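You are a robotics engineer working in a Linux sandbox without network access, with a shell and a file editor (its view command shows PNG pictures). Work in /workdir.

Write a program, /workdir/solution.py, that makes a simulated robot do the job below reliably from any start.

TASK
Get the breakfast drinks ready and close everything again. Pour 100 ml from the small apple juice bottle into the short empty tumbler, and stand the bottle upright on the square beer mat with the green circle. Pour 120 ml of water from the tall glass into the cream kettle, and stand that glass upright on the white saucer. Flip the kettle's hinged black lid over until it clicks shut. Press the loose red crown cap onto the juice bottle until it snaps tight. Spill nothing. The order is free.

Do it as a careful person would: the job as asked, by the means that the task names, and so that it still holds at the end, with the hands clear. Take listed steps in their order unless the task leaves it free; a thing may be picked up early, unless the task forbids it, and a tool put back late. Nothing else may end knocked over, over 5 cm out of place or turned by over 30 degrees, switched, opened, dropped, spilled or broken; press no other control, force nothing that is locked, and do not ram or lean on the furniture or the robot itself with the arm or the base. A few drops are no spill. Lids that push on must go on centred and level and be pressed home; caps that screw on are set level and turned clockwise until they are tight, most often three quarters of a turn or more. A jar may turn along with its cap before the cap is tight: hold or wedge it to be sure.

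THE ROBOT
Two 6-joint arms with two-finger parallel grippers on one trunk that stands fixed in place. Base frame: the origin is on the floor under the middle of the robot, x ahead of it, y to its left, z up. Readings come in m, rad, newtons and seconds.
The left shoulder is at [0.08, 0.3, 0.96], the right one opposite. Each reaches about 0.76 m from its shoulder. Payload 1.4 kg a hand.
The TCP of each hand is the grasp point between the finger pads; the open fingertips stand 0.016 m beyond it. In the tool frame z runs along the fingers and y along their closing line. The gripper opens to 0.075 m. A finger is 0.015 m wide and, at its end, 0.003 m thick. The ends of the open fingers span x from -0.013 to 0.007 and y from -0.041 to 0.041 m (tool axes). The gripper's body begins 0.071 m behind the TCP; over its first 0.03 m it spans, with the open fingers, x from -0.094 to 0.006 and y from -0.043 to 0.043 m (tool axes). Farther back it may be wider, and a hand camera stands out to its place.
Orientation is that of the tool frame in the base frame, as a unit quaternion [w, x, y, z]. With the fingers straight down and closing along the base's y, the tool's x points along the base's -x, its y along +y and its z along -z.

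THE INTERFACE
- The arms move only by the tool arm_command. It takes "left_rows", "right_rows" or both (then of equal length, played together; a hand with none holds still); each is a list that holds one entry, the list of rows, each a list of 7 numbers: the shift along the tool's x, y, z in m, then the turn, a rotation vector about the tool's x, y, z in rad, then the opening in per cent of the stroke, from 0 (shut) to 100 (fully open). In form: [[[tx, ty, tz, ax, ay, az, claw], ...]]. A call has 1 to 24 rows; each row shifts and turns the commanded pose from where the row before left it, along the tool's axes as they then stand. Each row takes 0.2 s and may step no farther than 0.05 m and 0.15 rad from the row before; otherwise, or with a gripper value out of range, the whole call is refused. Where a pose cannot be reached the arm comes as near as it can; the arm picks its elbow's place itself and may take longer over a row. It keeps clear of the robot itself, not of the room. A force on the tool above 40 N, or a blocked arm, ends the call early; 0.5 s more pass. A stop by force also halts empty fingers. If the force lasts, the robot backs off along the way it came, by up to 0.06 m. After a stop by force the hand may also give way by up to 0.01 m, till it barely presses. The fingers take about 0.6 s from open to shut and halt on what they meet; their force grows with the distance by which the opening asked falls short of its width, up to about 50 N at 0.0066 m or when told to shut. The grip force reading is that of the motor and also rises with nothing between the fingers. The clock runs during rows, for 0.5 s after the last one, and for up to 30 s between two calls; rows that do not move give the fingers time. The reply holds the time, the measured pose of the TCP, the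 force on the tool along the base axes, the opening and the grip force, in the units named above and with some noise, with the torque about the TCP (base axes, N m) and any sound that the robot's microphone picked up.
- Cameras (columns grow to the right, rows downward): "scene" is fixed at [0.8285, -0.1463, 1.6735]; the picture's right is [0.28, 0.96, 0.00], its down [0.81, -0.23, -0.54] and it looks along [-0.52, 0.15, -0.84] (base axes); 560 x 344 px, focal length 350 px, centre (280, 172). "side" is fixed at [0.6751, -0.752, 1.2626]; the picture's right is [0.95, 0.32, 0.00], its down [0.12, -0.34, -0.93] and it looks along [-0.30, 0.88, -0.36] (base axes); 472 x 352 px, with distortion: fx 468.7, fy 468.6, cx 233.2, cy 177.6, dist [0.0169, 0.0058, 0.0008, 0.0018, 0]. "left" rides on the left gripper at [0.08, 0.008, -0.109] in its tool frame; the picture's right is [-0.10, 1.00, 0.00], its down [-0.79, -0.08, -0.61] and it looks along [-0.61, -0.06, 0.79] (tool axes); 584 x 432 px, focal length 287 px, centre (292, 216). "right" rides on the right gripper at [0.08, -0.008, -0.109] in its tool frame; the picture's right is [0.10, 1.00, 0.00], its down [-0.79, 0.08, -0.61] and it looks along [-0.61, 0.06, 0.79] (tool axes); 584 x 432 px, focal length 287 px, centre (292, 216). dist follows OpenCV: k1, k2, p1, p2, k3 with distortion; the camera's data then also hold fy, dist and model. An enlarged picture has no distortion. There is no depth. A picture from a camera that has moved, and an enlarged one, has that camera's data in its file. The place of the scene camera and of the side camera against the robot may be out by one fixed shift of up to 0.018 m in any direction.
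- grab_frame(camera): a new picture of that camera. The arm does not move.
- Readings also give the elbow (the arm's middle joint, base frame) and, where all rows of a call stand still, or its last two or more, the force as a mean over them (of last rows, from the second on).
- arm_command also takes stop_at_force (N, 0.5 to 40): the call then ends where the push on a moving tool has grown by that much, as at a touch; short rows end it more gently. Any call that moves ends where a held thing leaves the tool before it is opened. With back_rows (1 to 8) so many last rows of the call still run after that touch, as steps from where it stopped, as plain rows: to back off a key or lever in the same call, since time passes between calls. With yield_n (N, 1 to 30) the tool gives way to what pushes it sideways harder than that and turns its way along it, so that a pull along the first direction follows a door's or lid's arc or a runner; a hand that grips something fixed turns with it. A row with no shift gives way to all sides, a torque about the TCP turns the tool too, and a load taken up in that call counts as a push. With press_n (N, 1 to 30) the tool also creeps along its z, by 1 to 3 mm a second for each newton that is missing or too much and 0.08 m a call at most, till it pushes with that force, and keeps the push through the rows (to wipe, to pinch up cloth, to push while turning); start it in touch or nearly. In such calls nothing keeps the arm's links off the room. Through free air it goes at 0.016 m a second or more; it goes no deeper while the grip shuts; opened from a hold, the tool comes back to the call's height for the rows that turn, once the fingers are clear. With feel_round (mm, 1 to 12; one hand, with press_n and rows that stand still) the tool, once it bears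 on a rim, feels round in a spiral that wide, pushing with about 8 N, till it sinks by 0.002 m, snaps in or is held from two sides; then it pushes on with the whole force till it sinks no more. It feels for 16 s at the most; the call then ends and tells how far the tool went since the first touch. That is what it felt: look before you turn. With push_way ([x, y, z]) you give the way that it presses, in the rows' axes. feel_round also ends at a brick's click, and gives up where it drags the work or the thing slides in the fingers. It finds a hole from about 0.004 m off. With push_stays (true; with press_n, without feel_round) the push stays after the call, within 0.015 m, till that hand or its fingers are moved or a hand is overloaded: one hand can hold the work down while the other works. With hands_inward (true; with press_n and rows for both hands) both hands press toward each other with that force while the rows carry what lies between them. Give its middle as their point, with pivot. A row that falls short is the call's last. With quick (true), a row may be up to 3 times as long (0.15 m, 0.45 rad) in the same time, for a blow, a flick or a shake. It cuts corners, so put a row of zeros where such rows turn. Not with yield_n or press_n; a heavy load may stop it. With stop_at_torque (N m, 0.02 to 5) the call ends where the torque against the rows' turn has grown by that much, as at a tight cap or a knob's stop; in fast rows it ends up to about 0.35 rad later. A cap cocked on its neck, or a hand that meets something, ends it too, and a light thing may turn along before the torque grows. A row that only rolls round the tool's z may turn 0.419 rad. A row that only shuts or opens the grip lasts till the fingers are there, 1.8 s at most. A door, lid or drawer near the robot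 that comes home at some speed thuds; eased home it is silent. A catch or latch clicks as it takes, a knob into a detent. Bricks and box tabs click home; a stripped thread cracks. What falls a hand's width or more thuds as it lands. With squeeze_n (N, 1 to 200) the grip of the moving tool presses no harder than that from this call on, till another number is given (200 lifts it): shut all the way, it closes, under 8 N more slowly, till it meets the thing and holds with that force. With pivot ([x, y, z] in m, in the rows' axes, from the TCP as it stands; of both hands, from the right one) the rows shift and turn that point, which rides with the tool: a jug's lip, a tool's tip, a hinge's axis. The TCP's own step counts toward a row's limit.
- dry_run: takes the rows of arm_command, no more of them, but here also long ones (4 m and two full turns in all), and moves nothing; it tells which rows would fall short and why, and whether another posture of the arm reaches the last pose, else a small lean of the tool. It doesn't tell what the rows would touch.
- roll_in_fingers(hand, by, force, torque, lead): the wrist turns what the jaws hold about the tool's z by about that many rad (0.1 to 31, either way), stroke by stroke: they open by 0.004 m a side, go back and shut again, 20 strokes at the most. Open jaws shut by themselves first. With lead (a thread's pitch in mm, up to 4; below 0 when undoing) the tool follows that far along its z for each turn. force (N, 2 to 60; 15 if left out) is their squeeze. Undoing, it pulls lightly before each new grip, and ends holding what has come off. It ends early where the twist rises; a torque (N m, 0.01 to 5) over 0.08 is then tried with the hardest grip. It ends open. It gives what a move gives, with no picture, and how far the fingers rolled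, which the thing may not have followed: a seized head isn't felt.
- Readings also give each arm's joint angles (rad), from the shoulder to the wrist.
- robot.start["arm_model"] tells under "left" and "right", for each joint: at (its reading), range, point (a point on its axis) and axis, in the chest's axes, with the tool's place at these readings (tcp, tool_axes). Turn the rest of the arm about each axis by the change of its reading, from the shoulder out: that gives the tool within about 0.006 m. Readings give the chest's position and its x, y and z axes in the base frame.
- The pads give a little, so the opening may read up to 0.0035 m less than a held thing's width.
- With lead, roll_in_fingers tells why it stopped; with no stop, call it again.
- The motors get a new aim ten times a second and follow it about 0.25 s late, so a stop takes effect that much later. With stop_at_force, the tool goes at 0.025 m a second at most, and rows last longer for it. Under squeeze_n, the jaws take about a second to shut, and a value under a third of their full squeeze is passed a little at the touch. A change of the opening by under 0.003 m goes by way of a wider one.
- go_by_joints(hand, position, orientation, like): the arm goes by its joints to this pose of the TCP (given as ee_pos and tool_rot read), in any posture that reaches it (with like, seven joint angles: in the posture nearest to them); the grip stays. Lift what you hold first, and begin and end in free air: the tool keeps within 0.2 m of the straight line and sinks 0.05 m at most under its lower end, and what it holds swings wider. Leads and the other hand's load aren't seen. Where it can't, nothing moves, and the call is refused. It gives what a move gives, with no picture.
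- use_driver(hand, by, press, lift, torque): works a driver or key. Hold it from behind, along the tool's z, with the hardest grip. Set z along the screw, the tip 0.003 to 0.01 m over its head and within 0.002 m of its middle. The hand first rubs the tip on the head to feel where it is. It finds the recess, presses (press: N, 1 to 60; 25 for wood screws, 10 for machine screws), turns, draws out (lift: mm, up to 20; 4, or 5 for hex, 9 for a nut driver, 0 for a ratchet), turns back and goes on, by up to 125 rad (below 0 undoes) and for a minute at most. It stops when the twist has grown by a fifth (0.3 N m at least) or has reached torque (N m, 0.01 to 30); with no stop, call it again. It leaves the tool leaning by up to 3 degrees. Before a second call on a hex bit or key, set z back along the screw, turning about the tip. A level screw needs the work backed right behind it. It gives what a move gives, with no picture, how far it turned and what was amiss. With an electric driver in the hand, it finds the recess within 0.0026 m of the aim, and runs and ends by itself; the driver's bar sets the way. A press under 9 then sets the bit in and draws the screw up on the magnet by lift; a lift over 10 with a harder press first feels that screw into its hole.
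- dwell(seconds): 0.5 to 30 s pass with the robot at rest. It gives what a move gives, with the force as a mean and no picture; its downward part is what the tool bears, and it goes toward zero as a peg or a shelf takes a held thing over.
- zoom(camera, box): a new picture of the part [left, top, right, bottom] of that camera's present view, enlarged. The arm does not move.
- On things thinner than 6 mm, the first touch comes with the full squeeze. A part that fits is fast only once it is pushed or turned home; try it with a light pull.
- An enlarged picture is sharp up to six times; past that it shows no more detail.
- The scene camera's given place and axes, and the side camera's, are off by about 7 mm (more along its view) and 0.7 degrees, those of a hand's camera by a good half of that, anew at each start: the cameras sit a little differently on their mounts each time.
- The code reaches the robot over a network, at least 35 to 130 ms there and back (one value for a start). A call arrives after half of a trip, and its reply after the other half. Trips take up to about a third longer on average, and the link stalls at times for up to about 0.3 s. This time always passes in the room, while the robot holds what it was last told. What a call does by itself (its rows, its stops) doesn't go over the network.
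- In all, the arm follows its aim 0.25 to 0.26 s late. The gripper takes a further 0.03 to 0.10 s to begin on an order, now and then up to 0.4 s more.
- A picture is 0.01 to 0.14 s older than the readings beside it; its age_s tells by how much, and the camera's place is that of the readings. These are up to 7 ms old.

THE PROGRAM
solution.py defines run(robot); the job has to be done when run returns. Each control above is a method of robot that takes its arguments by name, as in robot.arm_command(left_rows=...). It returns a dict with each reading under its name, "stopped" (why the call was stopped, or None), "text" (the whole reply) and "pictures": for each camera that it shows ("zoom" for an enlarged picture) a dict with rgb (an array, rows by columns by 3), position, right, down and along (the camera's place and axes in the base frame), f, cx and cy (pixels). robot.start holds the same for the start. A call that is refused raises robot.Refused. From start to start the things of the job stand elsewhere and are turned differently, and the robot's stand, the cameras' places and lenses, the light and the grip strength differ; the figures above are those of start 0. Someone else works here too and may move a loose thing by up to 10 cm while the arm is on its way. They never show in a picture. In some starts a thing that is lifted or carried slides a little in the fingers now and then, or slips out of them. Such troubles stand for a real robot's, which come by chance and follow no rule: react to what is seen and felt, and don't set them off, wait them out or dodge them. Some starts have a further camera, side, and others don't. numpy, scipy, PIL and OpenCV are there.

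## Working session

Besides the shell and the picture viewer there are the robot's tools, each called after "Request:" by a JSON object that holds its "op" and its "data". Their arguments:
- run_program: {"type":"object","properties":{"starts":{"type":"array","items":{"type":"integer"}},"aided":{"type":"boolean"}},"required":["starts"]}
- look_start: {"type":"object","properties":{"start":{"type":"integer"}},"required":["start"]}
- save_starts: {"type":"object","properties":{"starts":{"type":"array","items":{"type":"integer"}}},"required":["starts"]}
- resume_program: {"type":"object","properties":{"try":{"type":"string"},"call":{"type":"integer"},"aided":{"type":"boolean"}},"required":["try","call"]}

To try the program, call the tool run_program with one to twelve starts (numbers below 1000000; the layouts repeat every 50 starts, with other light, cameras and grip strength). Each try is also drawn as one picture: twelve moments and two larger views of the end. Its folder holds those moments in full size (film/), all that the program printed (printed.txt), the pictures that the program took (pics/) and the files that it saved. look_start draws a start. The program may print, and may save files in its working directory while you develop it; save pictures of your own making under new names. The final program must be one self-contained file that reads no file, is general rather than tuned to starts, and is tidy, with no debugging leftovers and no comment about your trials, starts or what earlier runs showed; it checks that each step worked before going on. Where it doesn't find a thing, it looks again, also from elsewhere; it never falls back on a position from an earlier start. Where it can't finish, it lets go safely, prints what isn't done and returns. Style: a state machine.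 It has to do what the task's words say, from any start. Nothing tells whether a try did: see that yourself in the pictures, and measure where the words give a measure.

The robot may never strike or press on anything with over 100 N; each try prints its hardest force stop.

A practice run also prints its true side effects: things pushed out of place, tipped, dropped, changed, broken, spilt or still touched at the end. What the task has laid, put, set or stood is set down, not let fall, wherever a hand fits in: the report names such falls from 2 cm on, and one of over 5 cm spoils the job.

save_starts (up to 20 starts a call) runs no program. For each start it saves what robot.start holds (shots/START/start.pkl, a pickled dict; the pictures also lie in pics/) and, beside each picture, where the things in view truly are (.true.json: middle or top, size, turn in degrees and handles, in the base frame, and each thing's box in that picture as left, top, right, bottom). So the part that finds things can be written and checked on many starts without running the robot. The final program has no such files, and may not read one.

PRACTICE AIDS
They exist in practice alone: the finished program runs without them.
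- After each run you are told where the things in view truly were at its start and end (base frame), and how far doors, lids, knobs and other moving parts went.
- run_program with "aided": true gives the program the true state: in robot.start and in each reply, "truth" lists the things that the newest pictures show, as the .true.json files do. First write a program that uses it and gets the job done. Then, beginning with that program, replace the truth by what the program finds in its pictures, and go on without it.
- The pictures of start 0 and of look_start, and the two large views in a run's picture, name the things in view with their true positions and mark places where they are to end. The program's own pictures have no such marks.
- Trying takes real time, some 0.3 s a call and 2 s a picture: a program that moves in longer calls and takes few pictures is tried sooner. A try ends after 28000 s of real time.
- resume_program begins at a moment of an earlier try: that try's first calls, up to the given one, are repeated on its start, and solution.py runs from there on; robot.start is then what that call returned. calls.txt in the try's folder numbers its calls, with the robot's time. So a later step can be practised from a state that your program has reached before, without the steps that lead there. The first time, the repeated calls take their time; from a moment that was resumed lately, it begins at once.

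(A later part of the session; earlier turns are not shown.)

```bash
cd /workdir; cat src/c_planning.py
```

```text
# ---------------------------------------------------------------------------------------------------------------
# Planning: every choice of a pose or a path is the one with the most room to things, robot and joint limits.
# ---------------------------------------------------------------------------------------------------------------

AMPLE = 0.035
GRIP_DEPTH = 0.005
APPROACH = 0.085
HOVER = 0.06
DROOP = 0.045
CLUTTER_HEIGHT = 0.15
ROBOT_POSTS = [[-0.05, 0, 0.035, 0, 2, 0], [0.06, 0.3, 0.05, 0, 0.99, 0], [0.06, -0.3, 0.05, 0, 0.99, 0]]
GRIPS = {"bottle": [(15, 0.084), (21, 0.082), (27, 0.084), (32, 0.088)],
         "glass": [(20, 0.08), (27, 0.08), (10, 0.11), (15, 0.095), (25, 0.095), (35, 0.1), (45, 0.11)]}
CAP_GRIP = pose([-0.003, 0, FINGER_END - 0.0015], rot_about(1, np.pi))
CAP_OPENING = 0.05


def balls_in_hand(name, grip):
    """The balls of a vessel in the tool frame; grip is the vessel's pose in that frame."""
    balls = VESSELS[name].balls()
    return np.column_stack([apply(grip, balls[:, :3]), balls[:, 3]])


def post_distance(centres, radii, posts):
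    posts = np.asarray(posts, np.float32)
    centres = centres.astype(np.float32)[..., None, :]
    out = np.hypot(centres[..., 0] - posts[:, 0], centres[..., 1] - posts[:, 1]) - posts[:, 2]
    over = np.maximum(posts[:, 3] - centres[..., 2], centres[..., 2] - posts[:, 4])
    distance = np.hypot(np.maximum(out, 0), np.maximum(over, 0)) + np.minimum(np.maximum(out, over), 0) - posts[:, 5]
    return (distance.min(-1) - radii).min(-1)


class Space:
    """What one arm has to keep clear of. The table beyond x = far counts as cluttered."""

    def __init__(self, chain, posts, far):
        self.chain, self.posts, self.far = chain, ROBOT_POSTS + posts, far

    def room(self, tools, balls, load=NO_BALLS, resting=False, reaching_down=0):
        """Least distance for each tool pose. A resting load and the first few balls may touch the table."""
        joints, slack = self.chain.solve(tools.reshape(-1, 4, 4))
        room = np.minimum(slack * 0.2, 0.1)
        on_tool = np.vstack([balls, load])
        reachable = np.flatnonzero(slack > 0)
        for part in np.array_split(reachable, len(reachable) // 300 + 1):
            centres, radii = self.chain.balls(joints[part], on_tool)
            x, y, z = np.moveaxis(centres, -1, 0)
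            floor = z - TABLE_Z
            floor[:, :reaching_down] = 1
            if resting:
                floor[:, len(balls):len(on_tool)] = 1
            crossbar = np.hypot(np.maximum(x - 0.15, 0), np.maximum(z - 0.865, 0))
            clutter = np.maximum(np.minimum(self.far - x, 0.65 - np.abs(y)), z - TABLE_Z - CLUTTER_HEIGHT)
            fixed = (np.minimum.reduce([floor + 0.008, crossbar, clutter + 0.01]) - radii).min(-1)
            shoulder, elbow, _, _ = self.chain.links(joints[part])
            along = unit(elbow - shoulder)[:, None]
            offset = centres[:, :len(on_tool)] - shoulder[:, None]
            offset -= along * np.clip((offset * along).sum(-1, keepdims=True), 0, UPPER_ARM)
            own = (np.linalg.norm(offset, axis=-1) - on_tool[:, 3]).min(-1) - 0.045
            room[part] = np.minimum.reduce([room[part], fixed, own, post_distance(centres, radii, self.posts)])
        return room.reshape(tools.shape[:-2])

    def route(self, start, goal, balls, load=NO_BALLS):
        """The poses of a short, free path, or None. With a load the tool goes straight and turns about the vertical."""
        rng, level = np.random.default_rng(0), len(load) > 0
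        ends = self.room(np.array([start, goal]), balls, load)

        def poses_of(corners):
            if level:
                return densify(corners, 0.015, 0.1)
            joints = self.chain.joints(np.array(corners))
            counts = (np.abs(np.diff(joints, axis=0)) @ [30, 30, 25, 15, 12, 8]).astype(int) + 2
            return self.chain.tool(np.vstack([np.linspace(a, b, n) for a, b, n in zip(joints, joints[1:], counts)]))

        def shortfall(poses):
            wanted = np.full(len(poses), 0.03)
            for end, room in zip((start, goal), ends):
                distance, angle = gap_between(poses, end)
                wanted = np.minimum(wanted, room - 0.003 + 0.15 * (distance + 0.1 * angle))
            if np.abs(np.diff(self.chain.joints(poses), axis=0)).max(initial=0) > 0.6:
                return 1.0
            return (wanted - self.room(poses, balls, load)).max()

        def raised(frame, height):
            return shifted(frame, UP * max(0, height - frame[2, 3]))

        heights = max(start[2, 3], goal[2, 3]) + np.array([0, 0.04, 0.08, 0.13, 0.19])
        paths = [[start, goal]] + [[start, raised(start, h), raised(goal, h), goal] for h in heights]
        middles = blend(start, goal, rng.uniform(0.1, 0.9, 800))
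        turns = rng.normal(0, 0.45, (800, 3)) * (UP if level else 1)
        middles = pose(middles[:, :3, 3] + rng.normal([-0.03, 0, 0.06], [0.1, 0.1, 0.07], (800, 3)),
                       rot(turns) @ middles[:, :3, :3])
        for middle in middles[self.room(middles, balls, load) > 0.03][:90]:
            first, last = (raised(end, min(middle[2, 3], end[2, 3] + rng.uniform(-0.1, 0.25))) for end in (start, goal))
            paths.append([start, first, middle, last, goal])
        paths.sort(key=lambda path: np.dot([1, 0.1], np.sum(gap_between(np.array(path[:-1]), np.array(path[1:])), 1)))
        best, least = None, 0.018
        for poses in (poses_of(path) for path in paths if self.chain.solve(np.array(path[1:-1] or [goal]))[1].min() > 0):
            lack = shortfall(poses)
            if lack <= 0:
                return poses
            if lack < least:
                best, least = poses, lack
        return best


def search(merit_of, low, high, count):
    """The best parameters between two bounds, by sampling and narrowing in; also their merit."""
    rng = np.random.default_rng(0)
    low, high = np.array(low, float), np.array(high, float)
    samples = rng.uniform(low, high, (count, len(low)))
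    for spread in (0.08, 0.04, 0.02):
        best = samples[np.argsort(-merit_of(samples))[:12]]
        samples = np.vstack([best, np.repeat(best, 20, 0) + rng.normal(0, spread, (240, len(low))) * (high - low)])
        samples = np.clip(samples, low, high)
    merits = merit_of(samples)
    return samples[merits.argmax()], merits.max()


def side_grip(pitch, height):
    """A vessel's pose in the tool frame when it is gripped from the side at this height."""
    axes = tool_axes(0, pitch)
    return np.linalg.inv(pose(UP * height + GRIP_DEPTH * axes[:, 2], axes))


def standing_tools(place, grip, yaws):
    """Tool poses that hold a thing upright at a place."""
    return pose(place, rot_about(2, yaws)) @ np.linalg.inv(grip)


def plan_stand(space, name, place, grip):
    """The best tool pose at a standing vessel, the shift to where the open hand is clear of it, and the merit."""
    vessel = VESSELS[name]
    yaws, slopes = (grid.ravel() for grid in np.meshgrid(rad(np.arange(-130, 131, 5.0)), [0.3, 0.8, 1.6, 4.0]))
    tools = standing_tools(place, grip, yaws)
    over_top = place[2] + vessel.height + 0.045 - tools[:, 2, 3]
    aways = (UP * slopes[:, None] - heading(yaws)) * np.minimum(APPROACH, over_top / slopes)[:, None]
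    outward = shifted(tools[:, None], np.linspace(0, 1, 5)[:, None] * aways[:, None])
    upward = shifted(tools[:, None], np.array([0, HOVER / 2, HOVER])[:, None] * UP)
    room = np.minimum.reduce([
        space.room(outward, hand_balls()).min(1),
        space.room(upward, hand_balls(2 * vessel.radius), balls_in_hand(name, grip), resting=True).min(1),
        post_distance(apply(outward, BODY_BALLS[:, :3]), BODY_BALLS[:, 3], posts_of(name, pose(place), None)).min(1) + 0.012])
    merit = np.minimum(room, AMPLE) - 0.003 * np.abs(space.chain.joints(tools)[:, 4]) - 0.001 * np.abs(slopes - 0.8)
    best = merit.argmax()
    return tools[best], aways[best], merit[best]


def plan_cap(space, place, grip=CAP_GRIP):
    """The best tool pose that holds the cap level at a place; also its merit."""
    tools = standing_tools(place, grip, rad(np.arange(-180, 180, 5.0)))
    room = space.room(shifted(tools[:, None], np.array([0, 0.025, 0.05])[:, None] * UP), hand_balls(CAP_OPENING), reaching_down=6)
    merit = np.minimum(room.min(1), AMPLE) - 0.003 * np.abs(space.chain.joints(tools)[:, 5])
    return tools[merit.argmax()], merit.max()


class Pour:
    """Poses of a vessel that tilts toward a receiver, with its lip over the receiver once it is ready to flow.

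    way: the direction of the tilt; turn: the hand's yaw from it; gap: the lip's height over the rim; short, aside:
    the lip's place from the middle of the opening; unwind: how far the hand yaws back as the vessel comes upright.
    """

    LOWERING = rad(12)

    def __init__(self, drink, choice):
        self.drink, self.vessel, self.receiver = drink, VESSELS[drink.vessel], VESSELS[drink.receiver]
        self.way, self.turn, self.gap, self.short, self.aside, self.unwind = np.moveaxis(choice, -1, 0)

    def vessel_pose(self, receiver_place, tilt):
        toward, across, ready = heading(self.way), heading(self.way + np.pi / 2), self.drink.ready_tilt

        def axes_at(angle, spin):
            return rot(across * np.asarray(angle)[..., None]) @ rot_about(2, self.way + self.turn + spin)

        flowing = np.maximum(tilt, ready)
        lip = self.vessel.mouth * heading(-self.turn) + self.vessel.height * UP
        over = self.receiver.height + self.gap + 0.03 * np.maximum(1 / np.tan(flowing), 0)
        aim = receiver_place - self.short[..., None] * toward + self.aside[..., None] * across + over[..., None] * UP
        foot = aim - (axes_at(flowing, 0) @ lip[..., None])[..., 0]
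        lift = np.asarray(np.interp(tilt, [0, ready - self.LOWERING, ready], [0.05, 0.025, 0]))
        return pose(foot + lift[..., None] * UP, axes_at(tilt, self.unwind * np.clip(1 - tilt / ready, 0, 1)))


def plan_pour(space, drink, place, grip):
    """The best way to pour from a held vessel into the receiver at a place; also its merit."""
    ready, most = drink.ready_tilt, drink.most_tilt
    tilts = np.array([0, ready - Pour.LOWERING, 0, ready / 3, 2 * ready / 3, ready, (ready + most) / 2, most])
    drooping = np.arange(len(tilts)) < 2
    balls, load = hand_balls(2 * VESSELS[drink.vessel].radius), balls_in_hand(drink.vessel, grip)
    leeway = VESSELS[drink.receiver].bores[-1] / 5

    def merit_of(choices):
        tools = Pour(drink, choices[:, None]).vessel_pose(place, tilts) @ np.linalg.inv(grip)
        joints, slack = space.chain.solve(tools[:, 2:])
        good = (slack.min(1) > 0) & (np.abs(np.diff(joints, axis=1)).max((1, 2)) < 1.2)
        room = np.full(len(choices), -0.2)
        room[good] = (space.room(shifted(tools[good], -DROOP * drooping[:, None] * UP), balls, load) + 0.02 * drooping).min(1)
        _, turn, gap, short, aside, unwind = choices.T
        return (np.minimum(room + 0.005, AMPLE) - 0.12 * (gap - 0.02) - 0.15 * np.hypot(short - drink.throw, aside)
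                - 0.01 * np.cos(turn) ** 2 - 0.003 * np.abs(joints[:, -1, 4]) - 0.003 * np.abs(unwind))

    choice, merit = search(merit_of, [-np.pi, rad(-130), 0.015, drink.throw - leeway / 2, -leeway, -0.8],
                           [np.pi, rad(130), 0.18, drink.throw + leeway / 2, leeway, 0.8], 4000)
    return Pour(drink, choice), merit


def plan_transfer(table, drink):
    """The merit, the hand and the side grip that serve best to take, pour and set down a vessel."""
    name, options = drink.vessel, []
    for hand in SIDE:
        free, at_stand = table.space(hand, [name]), table.space(hand, [name, drink.stand])
        for pitch, height in GRIPS[name]:
            grip = side_grip(rad(pitch), height)
            ends = [plan_stand(free, name, table.place(name), grip)[2], plan_stand(at_stand, name, table.seat(drink.stand), grip)[2]]
            options.append((ends, hand, grip, free))
    best = (-np.inf, None, None)
    for ends, hand, grip, free in sorted(options, key=lambda option: -min(option[0]))[:7]:
        if 0.8 * min(ends) + 0.2 * AMPLE > best[0] + 0.002:
            merits = ends + [plan_pour(free, drink, table.place(drink.receiver), grip)[1]]
            best = max(best, (0.8 * min(merits) + 0.2 * np.mean(merits), hand, grip), key=lambda option: option[0])
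    return best


def lid_stroke(kettle, choice, angles):
    """Tool poses whose shut fingertips lie on the lid's top at these angles.

    choice: the touched spot (from the hinge, to the side), the tool's yaw and pitch at first and at last, its roll.
    """
    reach, aside, yaw, pitch, last_yaw, last_pitch, roll = np.moveaxis(choice, -1, 0)
    done = np.clip(1 - angles / LID_OPEN, 0, 1)
    axes = tool_axes(yaw + done * (last_yaw - yaw), pitch + done * (last_pitch - pitch), roll)
    lid, spot = lid_frame(kettle, angles), np.stack([-reach, aside, 0 * reach + LID_TOP + 0.004], -1)
    return lid @ pose(spot, np.swapaxes(lid[..., :3, :3], -1, -2) @ axes) @ pose([0.003, 0, 0.004 - FINGER_END])


def plan_lid(space, kettle):
    """The best stroke that folds the lid shut, in a space without the lid; also its merit."""
    angles = np.r_[LID_BEHIND, np.linspace(LID_OPEN, 0, 5)]
    to_lid = np.linalg.inv(lid_frame(kettle, np.minimum(angles, LID_OPEN)))
    balls = hand_balls(0)[4:]
    lid = [[-LID_MIDDLE, 0, LID_RADIUS, LID_TOP - LID_THICKNESS, LID_TOP, 0], [*LID_KNOB[:2], 0.013, 0, 0.028, 0]]

    def merit_of(choices):
        tools = lid_stroke(kettle, choices[:, None], angles)
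        joints, slack = space.chain.solve(tools)
        good = (slack.min(1) > 0) & (np.abs(np.diff(joints, axis=1)).max((1, 2)) < 0.7)
        room = np.full(len(choices), -0.2)
        from_lid = post_distance(apply(to_lid @ tools[good], balls[:, :3]), balls[:, 3], lid)
        room[good] = np.minimum(space.room(tools[good], balls) + 0.01, from_lid + 0.012).min(1)
        reach, aside, yaw, pitch, last_yaw, last_pitch, roll = choices.T
        on_lid = np.minimum(LID_RADIUS - np.hypot(reach - LID_MIDDLE, aside), np.hypot(reach + LID_KNOB[0], aside) - 0.008)
        return (np.minimum(room, AMPLE) + 2 * np.minimum(on_lid - 0.018, 0) + 0.2 * reach + 0.006 * np.sin(last_pitch)
                - 0.004 * (np.abs(last_yaw - yaw) + np.abs(last_pitch - pitch)) - 0.001 * np.abs(roll))

    return search(merit_of, [0.055, -0.036, -1.9, -0.1, -1.9, 0.3, -1.9], [0.095, 0.036, 1.9, 1.5, 1.9, 1.5, 1.9], 5000)


def plan_lookout(space, camera, balls, points, blockers, former):
    """A tool pose from which the hand's camera sees the points well and otherwise than from the former places."""
    middle = points.mean(0)

    def cameras_of(choices):
        way, rise, distance, roll = choices.T
        axes = tool_axes(way, rise, roll)
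        return pose(middle - distance[:, None] * axes[..., 2], axes @ rot_about(0, -0.35))

    def merit_of(choices):
        cameras = cameras_of(choices)
        room = space.room(cameras @ np.linalg.inv(camera), balls)
        eyes = cameras[room > 0, :3, 3]
        rays, to_balls = points - eyes[:, None], blockers[:, :3] - eyes[:, None]
        ahead = unit(rays) @ np.swapaxes(to_balls, 1, 2)
        crossed = (to_balls ** 2).sum(-1)[:, None] - ahead ** 2 < blockers[:, 3] ** 2
        hidden = np.ones(len(choices))
        hidden[room > 0] = (crossed & (ahead > 0) & (ahead < np.linalg.norm(rays, axis=-1)[..., None])).any(-1).mean(-1)
        way, rise, distance, roll = choices.T
        glare = np.clip(np.cos(way) * np.cos(rise) - 0.35, 0, 1)
        repeated = sum(np.exp(-np.linalg.norm(cameras[:, :3, 3] - place, axis=-1) / 0.15) for place in former)
        return 60 * np.minimum(room - AMPLE, 0) - 2 * hidden - glare - repeated - 0.7 * np.abs(rise - 0.8) - 0.5 * distance

    choice, merit = search(merit_of, [-np.pi, 0.45, 0.25, -np.pi], [np.pi, 1.35, 0.75, np.pi], 8000)
    return cameras_of(choice[None])[0] @ np.linalg.inv(camera), merit
```

```bash
cd /workdir; cat src/d_arm.py src/dev.py
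```

```text
# ---------------------------------------------------------------------------------------------------------------
# Driving an arm. Its joints are springs with friction, so each command leads the goal by the sag that the load will
# cause and by the drag of each joint that has to move.
# ---------------------------------------------------------------------------------------------------------------

SAG = 1 / np.array([80.0, 80.0, 80.0, 10.0, 10.0, 10.0])
FLEX = np.array([0.001, 0.001, 0.001, 0.006, 0.012, 0.012])
DRAG = rad([0.17, 0.5, 0.27, 0.2, 0.27, 0.24])
ROW_TIME, ROW_STEP, ROW_TURN, MOST_ROWS = 0.2, 0.048, 0.145, 24
PARKED = {"left": rad([48, -27, 110, 70, -4, 7]), "right": rad([-48, -27, 110, 70, 4, -7])}


class Trouble(Exception):
    """A step cannot go on as planned."""


class Arm:
    """goal and tool: where the tool should be and where it truly is; aim and reading: the same as the robot has them."""

    def __init__(self, robot, hand):
        self.robot, self.hand = robot, hand
        self.chain = self.nominal = Chain(hand)
        self.opening, self.trim, self.sense = STROKE, np.zeros(6), np.zeros(6)
        self.held, self.grip, self.way_out = None, None, None
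        self.weight, self.load_point, self.heard = 0.0, np.zeros(3), ""
        self.take(robot.start)
        self.goal = self.aim = self.reading

    def take(self, reply):
        w, x, y, z = reply[self.hand + "_tool_rot"]
        self.reading = pose(reply[self.hand + "_ee_pos"], Rotation.from_quat([x, y, z, w]).as_matrix())
        self.motors, self.width = self.nominal.joints(self.reading), reply[self.hand + "_width"]
        self.posture = list(reply[self.hand + "_joint angles"])
        self.heard += " ".join(line for line in reply["text"].splitlines() if "heard" in line)
        if self.held and self.width < 0.7 * GRIP_WIDTHS[self.held]:
            name, self.held = self.held, None
            self.relax()
            raise Trouble(f"the {name} slipped out of the fingers")

    @property
    def joints(self):
        return self.motors - self.weight * FLEX * self.chain.lever_arms(self.motors, self.load_point)

    @property
    def tool(self):
        return self.chain.tool(self.joints)

    @property
    def parked(self):
        return np.abs(self.chain.joints(self.goal) - PARKED[self.hand]).max() < 0.01

    def use(self, chain):
        self.goal, self.chain = chain.tool(self.chain.joints(self.goal)), chain

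    def balls(self):
        return hand_balls(max(self.width, self.opening))

    def load(self):
        return balls_in_hand(self.held, self.grip) if self.held in VESSELS else NO_BALLS

    def body(self, load):
        """Balls in the base frame that cover the arm as it stands."""
        return np.column_stack(self.chain.balls(self.joints, np.vstack([hand_balls(self.width), load])))

    def aims_for(self, goals, weights):
        joints = self.chain.joints(goals)
        lead = self.trim + np.reshape(weights, (-1, 1)) * self.chain.lever_arms(joints, self.load_point) * (SAG + FLEX)
        for row, move in zip(lead, np.diff(joints, axis=0, prepend=self.chain.joints(self.goal)[None])):
            self.sense = np.clip(self.sense + move / 0.0005, -1, 1)
            row += DRAG * self.sense
        self.goal, self.weight = goals[-1], weights[-1]
        return self.nominal.tool(np.clip(joints + lead, JOINT_LOW, JOINT_HIGH))

    def send(self, aims):
        """Rows to these aims. The robot may take the sag under a load for a block; then it is given its aim again."""
        aims = densify(np.concatenate([[self.aim], aims]), ROW_STEP, ROW_TURN)
        for first in range(1, len(aims), MOST_ROWS):
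            part = aims[first - 1:first + MOST_ROWS]
            steps = np.linalg.inv(part[:-1]) @ part[1:]
            claw = np.full(len(steps), 100 * self.opening / STROKE)
            rows = np.column_stack([steps[:, :3, 3], rotvec(steps[:, :3, :3]), claw])
            reply = self.robot.arm_command(**{self.hand + "_rows": [rows.tolist()]})
            self.aim = part[-1]
            self.take(reply)
            if reply["stopped"] and self.weight > 0 and "blocked" in reply["stopped"] and f"row {len(rows)} " in reply["stopped"]:
                self.go_to(self.aim)
            elif reply["stopped"]:
                self.goal, self.aim = self.tool, self.reading
                self.hop(self.goal)
                raise Trouble(reply["stopped"])

    def go_to(self, aim):
        x, y, z, w = Rotation.from_matrix(aim[:3, :3]).as_quat().tolist()
        reply = self.robot.go_by_joints(hand=self.hand, position=aim[:3, 3].tolist(), orientation=[w, x, y, z], like=self.posture)
        self.aim = aim
        self.take(reply)

    def hop(self, goal):
        """A short move that gives the robot its aim outright, where rows only tell how the aim changes."""
        aims = self.aims_for(goal[None], [self.weight])
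        try:
            self.go_to(aims[0])
        except self.robot.Refused:
            self.send(aims)

    def relax(self):
        """Stays where it is, with no load."""
        self.weight, self.trim = 0.0, np.zeros(6)
        self.hop(self.tool)

    def follow(self, path, speed=0.2, spin=0.6, weight=None):
        """Goes smoothly from the present goal through the poses, while the load changes to the given weight."""
        path = np.concatenate([[self.goal], path])
        first, last = self.weight, self.weight if weight is None else weight
        distance, angle = gap_between(path[:-1], path[1:])
        marks = np.r_[0, np.cumsum(np.maximum(distance / speed, angle / spin) / ROW_TIME + 1e-6)]
        marks *= max(1, abs(last - first) / marks[-1])
        calls = int(np.ceil(marks[-1] / 21))
        length = marks[-1] / calls
        count = int(np.ceil(length)) + (2 if length > 1.5 else 0)
        ease = np.minimum(1, np.minimum(np.arange(1, count + 1), np.arange(count, 0, -1)) / 3)
        for call in range(calls):
            done = length * (call + np.cumsum(ease) / ease.sum())
            at = np.interp(done, marks, np.arange(len(path)))
            index = np.minimum(at.astype(int), len(path) - 2)
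            self.send(self.aims_for(blend(path[index], path[index + 1], at - index), first + (last - first) * done / marks[-1]))

    def swing_to(self, joints):
        self.follow(self.chain.tool(np.linspace(self.chain.joints(self.goal), joints, 20)[1:]), spin=0.68)

    def rebase(self):
        """Takes the present pose as the goal; the trim takes up what friction does not explain."""
        lag = self.trim + DRAG * self.sense + self.chain.joints(self.goal) - self.joints
        self.trim = np.clip(self.trim, lag - DRAG, lag + DRAG)
        self.sense, self.goal = (lag - self.trim) / DRAG, self.tool

    def settle(self, within=0.002, tries=3):
        goal = self.goal
        for _ in range(tries):
            distance, angle = gap_between(goal, self.tool)
            if distance < within and angle < 0.01:
                break
            self.rebase()
            self.hop(goal)

    def rest(self, seconds=0.5):
        self.take(self.robot.dwell(seconds=seconds))

    def open_to(self, opening):
        self.opening = opening
        self.send([self.aim] * 4)


import pickle,time
LOG=[]
LAST={}
TRUE={}
OUT=open('out.txt','w')
np.set_printoptions(precision=4,suppress=True,linewidth=200)
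def say(*a): print('[%d]'%(len(LOG)-1),*a,file=OUT,flush=True)
class Rec:
    def __init__(s,robot): s.r=robot; s.start=robot.start; s.Refused=robot.Refused; s.T=TRUE; s.log('start',{},robot.start,0)
    def log(s,name,kw,rep,dt):
        e={k:v for k,v in rep.items() if k!='pictures'}
        e['pictures']={c:{k:v for k,v in p.items() if k!='rgb'} for c,p in rep.get('pictures',{}).items()}
        LAST.update(e)
        for t in rep.get('truth') or []:
            o=s.T.get(t['name']); s.T[t['name']]=t
            if o and 'centre' in t and np.linalg.norm(np.subtract(o['centre'],t['centre']))>0.004 and t['name'] not in s.carried(): say('   !!! MOVED',t['name'],o['centre'],t['centre'],name)
        LOG.append((name,kw,e,dt))
        with open('log.pkl','ab') as f: pickle.dump(LOG[-1],f)
        extra=[l for l in rep['text'].split('\n') if not l.startswith(('left','right','chest','time','taken')) and 'its own' not in l]
        if extra or rep.get('stopped'): say('   REPLY',name,rep.get('stopped'),extra)
    def carried(s):
        out=['kettle lid']
        for n in ('bottle','glass','cap'):
            t=s.T.get(NAMES[n])
            if t and any(np.linalg.norm(np.subtract(LAST[h+'_ee_pos'],t['centre']))<0.05 and LAST[h+'_width']<0.065 for h in SIDE): out.append(NAMES[n])
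        return out
    def __getattr__(s,name):
        def f(**kw):
            t=time.time(); rep=getattr(s.r,name)(**kw); s.log(name,kw,rep,time.time()-t); return rep
        return f
NAMES={'bottle':'apple juice bottle','tumbler':'whisky tumbler','mat':'beer mat','cap':'crown cap','glass':'highball glass','kettle':'kettle','saucer':'left saucer'}
def things_of(T):
    out={}
    for n,m in NAMES.items():
        if m not in T: continue
        t=T[m]; p=np.array([*t['centre'][:2],t['foot_top_z'][0]]); y=rad(t['yaw'])
        if n=='kettle': p-=0.0315*heading(y)
        out[n]=pose(p,rot_about(2,y))
    return out
KETTLES={0: [0.508, -0.222], 1: [0.553, -0.143], 2: [0.656, -0.026], 3: [0.544, -0.112], 4: [0.623, -0.1], 5: [0.621, -0.121], 6: [0.632, -0.082], 7: [0.591, -0.15], 8: [0.595, -0.08], 9: [0.672, -0.23], 10: [0.61, -0.106], 11: [0.6, -0.177], 12: [0.631, -0.192], 13: [0.6, -0.09], 14: [0.576, -0.099], 15: [0.679, -0.178], 16: [0.57, -0.066], 17: [0.593, -0.188], 18: [0.629, -0.091], 19: [0.563, -0.166], 20: [0.64, -0.093], 21: [0.63, -0.093], 22: [0.607, -0.122], 23: [0.589, -0.194], 24: [0.499, -0.134], 25: [0.595, -0.126], 26: [0.538, -0.239], 27: [0.576, -0.104], 28: [0.614, -0.167], 29: [0.561, -0.178], 30: [0.601, -0.138], 31: [0.485, -0.142], 32: [0.593, -0.207], 33: [0.702, -0.139], 34: [0.595, -0.095]}
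def which_start(T):
    c=np.array(T['kettle']['centre'][:2]); return min(KETTLES,key=lambda s:np.linalg.norm(c-KETTLES[s]))
def mm(v): return (np.array(v,float)*1e3).round(1).tolist()
def true_error(name,frame,full=False):
    t=TRUE.get(NAMES[name])
    if not t: return None
    h={'kettle':0,'mat':0,'saucer':0,'cap':0.004}.get(name) if name not in ('bottle','glass','tumbler') else VESSELS[name].height/2
    c=np.array(t['centre'],float)-(0.0315*heading(rad(t['yaw'])) if name=='kettle' else 0)
    e=mm(apply(frame,[[0,0,h]])[0]-c); tilt=np.degrees(np.arccos(min(1,frame[2,2])))
    if name=='kettle': return e[:2]+[round(float(np.degrees(wrap(bearing(frame[:3,0])-rad(t['yaw'])))),1)]
    return e+['tilt %.1f/%s'%(tilt,t.get('tilt'))] if full or tilt>0.01 else e[:2]
def cap_offset():
    c,b=TRUE.get('crown cap'),TRUE.get(NAMES['bottle'])
    return c and b and (mm(np.subtract(c['centre'],b['centre'])-[0,0,0.099]),c.get('tilt'),b.get('tilt'))
#END
```

```bash
cd /workdir; cat src/e_views.py src/f_finding.py
```

```text
# ---------------------------------------------------------------------------------------------------------------
# Pictures. A thing is where the edges that it would show agree best with the edges in the pictures.
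# ---------------------------------------------------------------------------------------------------------------

class View:
    """A picture with its camera. Pixel coordinates count from the middle of the first pixel."""

    def __init__(self, name, picture):
        self.name, self.rgb = name, np.ascontiguousarray(picture["rgb"], np.uint8)
        left, _, right = np.linalg.svd(np.column_stack([picture["right"], picture["down"], picture["along"]]))
        self.given = self.camera = pose(picture["position"], left @ right)
        self.focal, self.centre = picture["f"], np.array([picture["cx"], picture["cy"]]) - 0.5
        self.size = np.array(self.rgb.shape[1::-1])
        self.joints, self.on_tool, self.robot_balls = None, None, NO_BALLS

    def local(self, points):
        return (points - self.camera[:3, 3]) @ self.camera[:3, :3]

    def project(self, points):
        local = self.local(points)
        return self.centre + self.focal * local[..., :2] / np.maximum(local[..., 2:], 1e-3)

    def scale(self, points):
        """Pixels to a metre at these points."""
        return self.focal / np.maximum(self.local(points)[..., 2], 0.05)

    def on_plane(self, pixels, height):
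        rays = np.concatenate([(pixels - self.centre) / self.focal, np.ones_like(pixels[..., :1])], -1) @ self.camera[:3, :3].T
        return self.camera[:3, 3] + rays * (height - self.camera[2, 3]) / np.minimum(rays[..., 2:], -1e-3)

    def inside(self, pixels, margin=2):
        return ((pixels >= margin) & (pixels <= self.size - 1 - margin)).all(-1)

    def depths(self, balls):
        """For each pixel, how far the camera sees before one of the balls gets in its way."""
        depths = np.full(self.rgb.shape[:2], 9, np.float32)
        centres = self.local(balls[:, :3])
        ring = heading(np.arange(16) * np.pi / 8)
        for centre, radius in sorted(zip(centres, balls[:, 3]), key=lambda ball: -ball[0][2]):
            if centre[2] > radius + 0.01:
                first = unit(np.cross(centre, [0.01, 1, 0]))
                edge = centre + radius * ring @ [first, np.cross(unit(centre), first), centre]
                pixels = self.centre + self.focal * edge[:, :2] / edge[:, 2:]
                cv2.fillConvexPoly(depths, np.clip(pixels, -9999, 9999).round().astype(np.int32), centre[2] - radius / 2)
        return depths

    def grain(self, blur):
        """The direction of the edge at each pixel as a vector of twice its angle, of length one for a plain edge."""
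        image = cv2.GaussianBlur(self.rgb.astype(np.float32), (0, 0), float(np.clip(blur / 2, 0.6, 1.5)))
        dx, dy = cv2.Scharr(image, -1, 1, 0, scale=1 / 32), cv2.Scharr(image, -1, 0, 1, scale=1 / 32)
        xx, yy, xy = (cv2.transform(product, np.ones((1, 3))) for product in (dx * dx, dy * dy, dx * dy))
        power = xx + yy
        power += 6 * np.percentile(power[::4, ::4], 40) + 1
        return cv2.GaussianBlur(np.dstack([(yy - xx) / power, -2 * xy / power]), (0, 0), max(0.5, blur))


def sample(image, pixels):
    flat = pixels.reshape(-1, 2).astype(np.float32)
    padded = np.resize(flat, (len(flat) // 4096 + 1, min(len(flat), 4096), 2))
    values = cv2.remap(image, padded, None, cv2.INTER_LINEAR, borderMode=cv2.BORDER_REPLICATE)
    return values.reshape((-1,) + image.shape[2:])[:len(flat)].reshape(pixels.shape[:-1] + image.shape[2:])


class EdgeMap:
    """The edges of a view, blurred over so many metres at a place, and what hides parts of that view."""

    def __init__(self, view, place, blur, blockers=NO_BALLS):
        self.view = view
        self.layers = np.dstack([view.grain(blur * view.scale(place)), view.depths(np.vstack([view.robot_balls, blockers]))])

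    def agreement(self, points, tangents, weights, shift=0.0):
        """The summed agreement of edges with the picture, and the summed weight of those that are in sight."""
        view = self.view
        local, along = view.local(points), tangents @ view.camera[:3, :3]
        depth = np.maximum(local[..., 2:], 1e-3)
        flat = local[..., :2] / depth
        pixels = view.centre + view.focal * flat + shift
        u, v = np.moveaxis(along[..., :2] - flat * along[..., 2:], -1, 0)
        cosine, sine, free = np.moveaxis(sample(self.layers, pixels), -1, 0)
        seen = weights * view.inside(pixels) * (local[..., 2] > 0.03) * (local[..., 2] < free)
        return (seen * (cosine * (u * u - v * v) + sine * 2 * u * v) / (u * u + v * v + 1e-9)).sum(-1), seen.sum(-1)


DISCS = {"cap": (CAP_RADIUS, CAP_HEIGHT / 2), "mat": (MAT_CIRCLE, MAT_HEIGHT), "saucer": (SAUCER_RADIUS, SAUCER_HEIGHT)}


def circle(radius, height, angles):
    """Points, tangents and weights of a circle about the z axis."""
    outward = heading(angles)
    return radius * outward + height * UP, np.cross(UP, outward), np.ones(np.shape(angles))


def joined(frames, parts):
    """Edges given in parts in a thing's own axes, as one set in the base frame."""
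    points, tangents, weights = zip(*parts)
    return (apply(frames, np.concatenate(points, -2)), np.concatenate(tangents, -2) @ np.swapaxes(frames[..., :3, :3], -1, -2),
            np.concatenate(weights, -1))


def seen_from(frames, eye):
    return (eye - frames[..., :3, 3])[..., None, :] @ frames[..., :3, :3]


def outline(name, frames, eye, count):
    """Points, tangents and weights of the edges that a thing shows to an eye, for each of its poses."""
    eye = seen_from(frames, eye)
    facing, away = bearing(eye), np.hypot(eye[..., 0], eye[..., 1])
    turns = facing + (np.arange(count) + 0.5) * 2 * np.pi / count
    if name == "cap":
        parts = [circle(CAP_RADIUS, (np.cos(turns - facing) < 0)[..., None] * (CAP_HEIGHT - 0.001), turns)]
    elif name in DISCS:
        parts = [circle(*DISCS[name], turns)]
    else:
        vessel = VESSELS[name]
        heights = (np.arange(count // 2) + 0.5) * vessel.height / (count // 2)
        radii = vessel.outer_radius(heights)
        slopes = (vessel.outer_radius(heights + 0.003) - vessel.outer_radius(heights - 0.003)) / 0.006
        cosine = (radii - slopes * (heights - eye[..., 2])) / away
        parts = []
        for side in (-1, 1):
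            outward = heading(facing + side * np.arccos(np.clip(cosine, -1, 1)))
            parts.append((radii[:, None] * outward + heights[:, None] * UP, slopes[:, None] * outward + UP,
                          (np.abs(cosine) < 1) * 1.0))
        foot = facing + np.linspace(-1.2, 1.2, count // 3)
        parts += [circle(vessel.mouth - 0.001, vessel.height, turns), circle(*vessel.outer[1, ::-1], foot)]
    return joined(frames, parts)


def fittings(lid_angle, frames, eye, count):
    """The edges of the kettle's handle and lid."""
    eye = seen_from(frames, eye)
    middles = np.concatenate([np.linspace(a, b, count // 8, endpoint=False) for a, b in zip(HANDLE[:-1], HANDLE[1:])])
    along = np.gradient(middles, axis=0) + 0 * eye
    across = HANDLE_RADIUS * unit(np.cross(along, eye - middles))
    points, tangents, weights = circle(LID_RADIUS, LID_TOP / 2, np.arange(count) * 2 * np.pi / count + 0 * eye[..., 0])
    lid = joined(lid_frame(np.eye(4), lid_angle), [(points - [LID_MIDDLE, 0, 0], tangents, weights)])
    return joined(frames, [(middles + side * across, along, np.ones(along.shape[:-1])) for side in (-1, 1)] + [lid])


def mouth_ring(frames, eye, count):
    bottle, turns = VESSELS["bottle"], np.arange(count) * 2 * np.pi / count + 0 * seen_from(frames, eye)[..., 0]
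    return joined(frames, [circle(radius, bottle.height, turns) for radius in (bottle.mouth, bottle.bores[-1])])


def tint(name, rgb):
    """Above zero where a pixel has the colour of the cap, of the mat's circle or of the saucer."""
    red, green, blue = np.moveaxis(rgb.astype(np.float32), -1, 0)
    if name == "cap":
        return (red - 1.6 * green - np.abs(green - blue) * 1.5 - 12) / (red + 30)
    if name == "mat":
        return (green - np.maximum(red, blue)) / (green + 30) - 0.07
    return np.minimum(blue / (red + 1) - 0.82, (np.minimum(green, blue) - 150) / 200)


def spot_disc(view, name):
    """The place on the table of the roundest patch that has a disc's colour and size, or None."""
    radius, height = DISCS[name]
    mask = (tint(name, cv2.GaussianBlur(view.rgb, (0, 0), 0.8)) > 0).astype(np.uint8)
    best, best_share = None, 0.72
    for contour in cv2.findContours(mask, cv2.RETR_EXTERNAL, cv2.CHAIN_APPROX_NONE)[0]:
        if len(contour) >= 10 and view.inside(contour[:, 0], 1).all():
            points = view.on_plane(contour[:, 0], TABLE_Z + height)[:, :2].astype(np.float32)
            middle, extent = cv2.minEnclosingCircle(points)
            if 0.7 < extent / radius < 1.4 and 0.1 < middle[0] < 0.9 and abs(middle[1]) < 0.6:
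                share = cv2.contourArea(points) / (np.pi * extent ** 2)
                if share > best_share:
                    best, best_share = np.array([*middle, TABLE_Z]), share
    return best


# ---------------------------------------------------------------------------------------------------------------
# Finding the things, and finding out from them where the cameras and the hands truly are.
# ---------------------------------------------------------------------------------------------------------------

ARM_SPREAD = np.r_[rad([0.6, 0.6, 0.6, 2, 2, 3]), [0.002] * 3, 0.0035, 0.0035, 0.005, rad([0.35] * 3)]
SCENE_SPREAD = np.r_[0.011, 0.011, 0.015, rad([0.6] * 3)]
PIVOT = 0.07 * UP


class Rig:
    """The true arms and camera mounts; the values tell in standard deviations how they differ from the reported ones."""

    def __init__(self, home, values=np.zeros(36)):
        self.home, self.values, self.chains = home, values, {}
        mounts = {"scene": values[30:] * SCENE_SPREAD}
        for hand, part in zip(SIDE, values[:30].reshape(2, 15) * ARM_SPREAD):
            shift = (Chain(hand).tool(home[hand]) - Chain(hand, part[:6]).tool(home[hand]))[:3, 3]
            self.chains[hand], mounts[hand] = Chain(hand, part[:6], shift + part[6:9]), part[9:]
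        self.mounts = {name: pose(mount[:3], rot(mount[3:])) for name, mount in mounts.items()}

    def place(self, views):
        for name, mount in self.mounts.items():
            group = [view for view in views if view.name == name]
            if name in SIDE and group:
                for view, tool in zip(group, self.chains[name].tool(np.array([view.joints for view in group]))):
                    view.camera = tool @ view.on_tool @ mount
            else:
                for view in group:
                    view.camera = view.given @ mount


def calibrate(rig, things, sightings):
    """The rig and the things' poses that explain the sightings best, and the share of the sightings that they do explain.

    A sighting holds a view, a thing's name, a point on that thing, the pixel where it shows and that pixel's doubt.
    """
    names, views = sorted({sighting[1] for sighting in sightings}), list({sighting[0]: 0 for sighting in sightings})
    seen_in, seen, points, pixels, doubts = zip(*sightings)
    index = np.array([names.index(name) for name in seen])
    points = np.array([apply(things[name], [point])[0] for name, point in zip(seen, points)])
    centres, focals = np.array([view.centre for view in seen_in]), np.array([[view.focal] for view in seen_in])

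    def shifts(values):
        return np.pad(values[36:].reshape(-1, 2) * 0.03, ((0, 0), (0, 1)))

    def misses(values):
        Rig(rig.home, values[:36]).place(views)
        cameras = np.array([view.camera for view in seen_in])
        local = ((points + shifts(values)[index] - cameras[:, :3, 3])[:, None] @ cameras[:, :3, :3])[:, 0]
        return (centres + focals * local[:, :2] / local[:, 2:] - pixels) / np.array(doubts)[:, None]

    values = np.r_[rig.values, np.zeros(2 * len(names))]
    for tolerance in (40, 20, 10, 5, 3, 3, 2, 2):
        miss = misses(values)
        slopes = np.array([(misses(values + 1e-4 * step) - miss).ravel() / 1e-4 for step in np.eye(len(values))])
        trusted = slopes * np.repeat(1 / (1 + (miss ** 2).sum(1) / tolerance ** 2) ** 2, 2)
        values -= np.linalg.solve(trusted @ slopes.T + np.eye(len(values)), trusted @ miss.ravel() + values)
    fitting = np.mean(np.linalg.norm(misses(values), axis=1) < 3)
    moved = {name: shifted(things[name], shift) for name, shift in zip(names, shifts(values))}
    return Rig(rig.home, values[:36]), {**things, **moved}, fitting


def grid(reach, step):
    axes = [np.arange(-round(r / step), round(r / step) + 1) * step for r in reach]
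    return np.stack(np.meshgrid(*axes), -1).reshape(-1, len(reach))


def fit(views, edges_of, frame, reach, blockers=NO_BALLS, finest=0.0006):
    """The pose near a frame that suits the views best, its edges' mean agreement, and how many views' worth showed.

    reach: how far to search along and about the frame's axes; turns count as arcs at the distance of PIVOT.
    """
    reach = np.array(reach, float)
    for step in [step for step in (0.007, 0.002, 0.0006, 0.0002) if finest <= step < reach.max() / 1.5]:
        moves = grid(reach, step)
        frames = frame @ pose(PIVOT + moves[:, :3], rot(moves[:, 3:] / PIVOT[2])) @ pose(-PIVOT)
        total = np.zeros((2, len(frames)))
        for view in views:
            edge_map = EdgeMap(view, frame[:3, 3], 0.4 * step, blockers)
            for part in np.array_split(np.arange(len(frames)), len(frames) // 800 + 1):
                points, tangents, weights = edges_of(frames[part], view.camera[:3, 3], 18 if len(frames) > 3000 else 48)
                total[:, part] += np.array(edge_map.agreement(points, tangents, weights)) / weights.shape[-1]
        best = total[0].argmax()
        frame, (score, seen), reach = frames[best], total[:, best], np.minimum(reach, 1.3 * step)
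    return frame, score / max(seen, 0.3), seen


def image_shift(edge_map, name, frame, reach):
    """By how many pixels a thing's outline lies off in a view, or None if it does not show well within reach."""
    edges, scale = outline(name, frame, edge_map.view.camera[:3, 3], 48), edge_map.view.scale(frame[:3, 3])
    step = 0.7 * max(1.0, 0.0007 * scale)
    shifts = grid([reach * scale] * 2, step)
    for _ in range(2):
        scores, seen = edge_map.agreement(*edges, shifts[:, None])
        shift, score, share = shifts[scores.argmax()], scores.max(), seen[scores.argmax()]
        shifts = shift + grid([step] * 2, step / 7)
    return shift if share > 0.5 * edges[2].sum() and score > 0.35 * share else None


def sightings_of(name, frame, views, blockers):
    middle = UP * (VESSELS[name].height * 0.6 if name in VESSELS else DISCS[name][1])
    place = apply(frame, [middle])[0]
    for view in views:
        if view.inside(view.project(place)):
            shift = image_shift(EdgeMap(view, place, 0.0007, blockers), name, frame, 0.006 if view.name in SIDE else 0.02)
            if shift is not None:
                yield view, name, middle, view.project(place) + shift, max(0.5, 0.0008 * view.scale(place))


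def read_volume(name, frame, views, span, blockers):
    """The millilitres in an upright vessel by the outline of the liquid's surface, or None if that does not show well."""
    vessel = VESSELS[name]
    levels = np.arange(vessel.inner[0, 0] + 0.004, vessel.height - 0.012, 0.00025)
    levels = levels[(vessel.volume(levels) > span[0]) & (vessel.volume(levels) < span[1])]
    ring, tangents, weights = circle(1, 0, np.arange(72) * np.pi / 36)
    points = apply(frame, levels[:, None] * UP)[:, None] + vessel.bore(levels)[:, None, None] * ring
    scores, seen = np.zeros((2, len(levels)))
    for view in views:
        edge_map = EdgeMap(view, frame[:3, 3], 0.0004, blockers)
        shift = image_shift(edge_map, name, frame, 0.01)
        if shift is not None:
            scores, seen = (scores, seen) + np.array(edge_map.agreement(points, tangents, weights, shift)) / len(ring)
    best = scores.argmax()
    rival = scores[np.abs(levels - levels[best]) > 0.004].max()
    say('      level', name, [v.name for v in views], '%.4f %.1f ml q %.2f seen %.2f rival %.2f' % (levels[best], vessel.volume(levels[best]), scores[best] / max(seen[best], 0.01), seen[best], rival / max(scores[best], 0.01)))
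    if seen[best] > 0.5 and scores[best] > max(0.45 * seen[best], 1.2 * rival):
        return float(vessel.volume(levels[best]))
    return None
```

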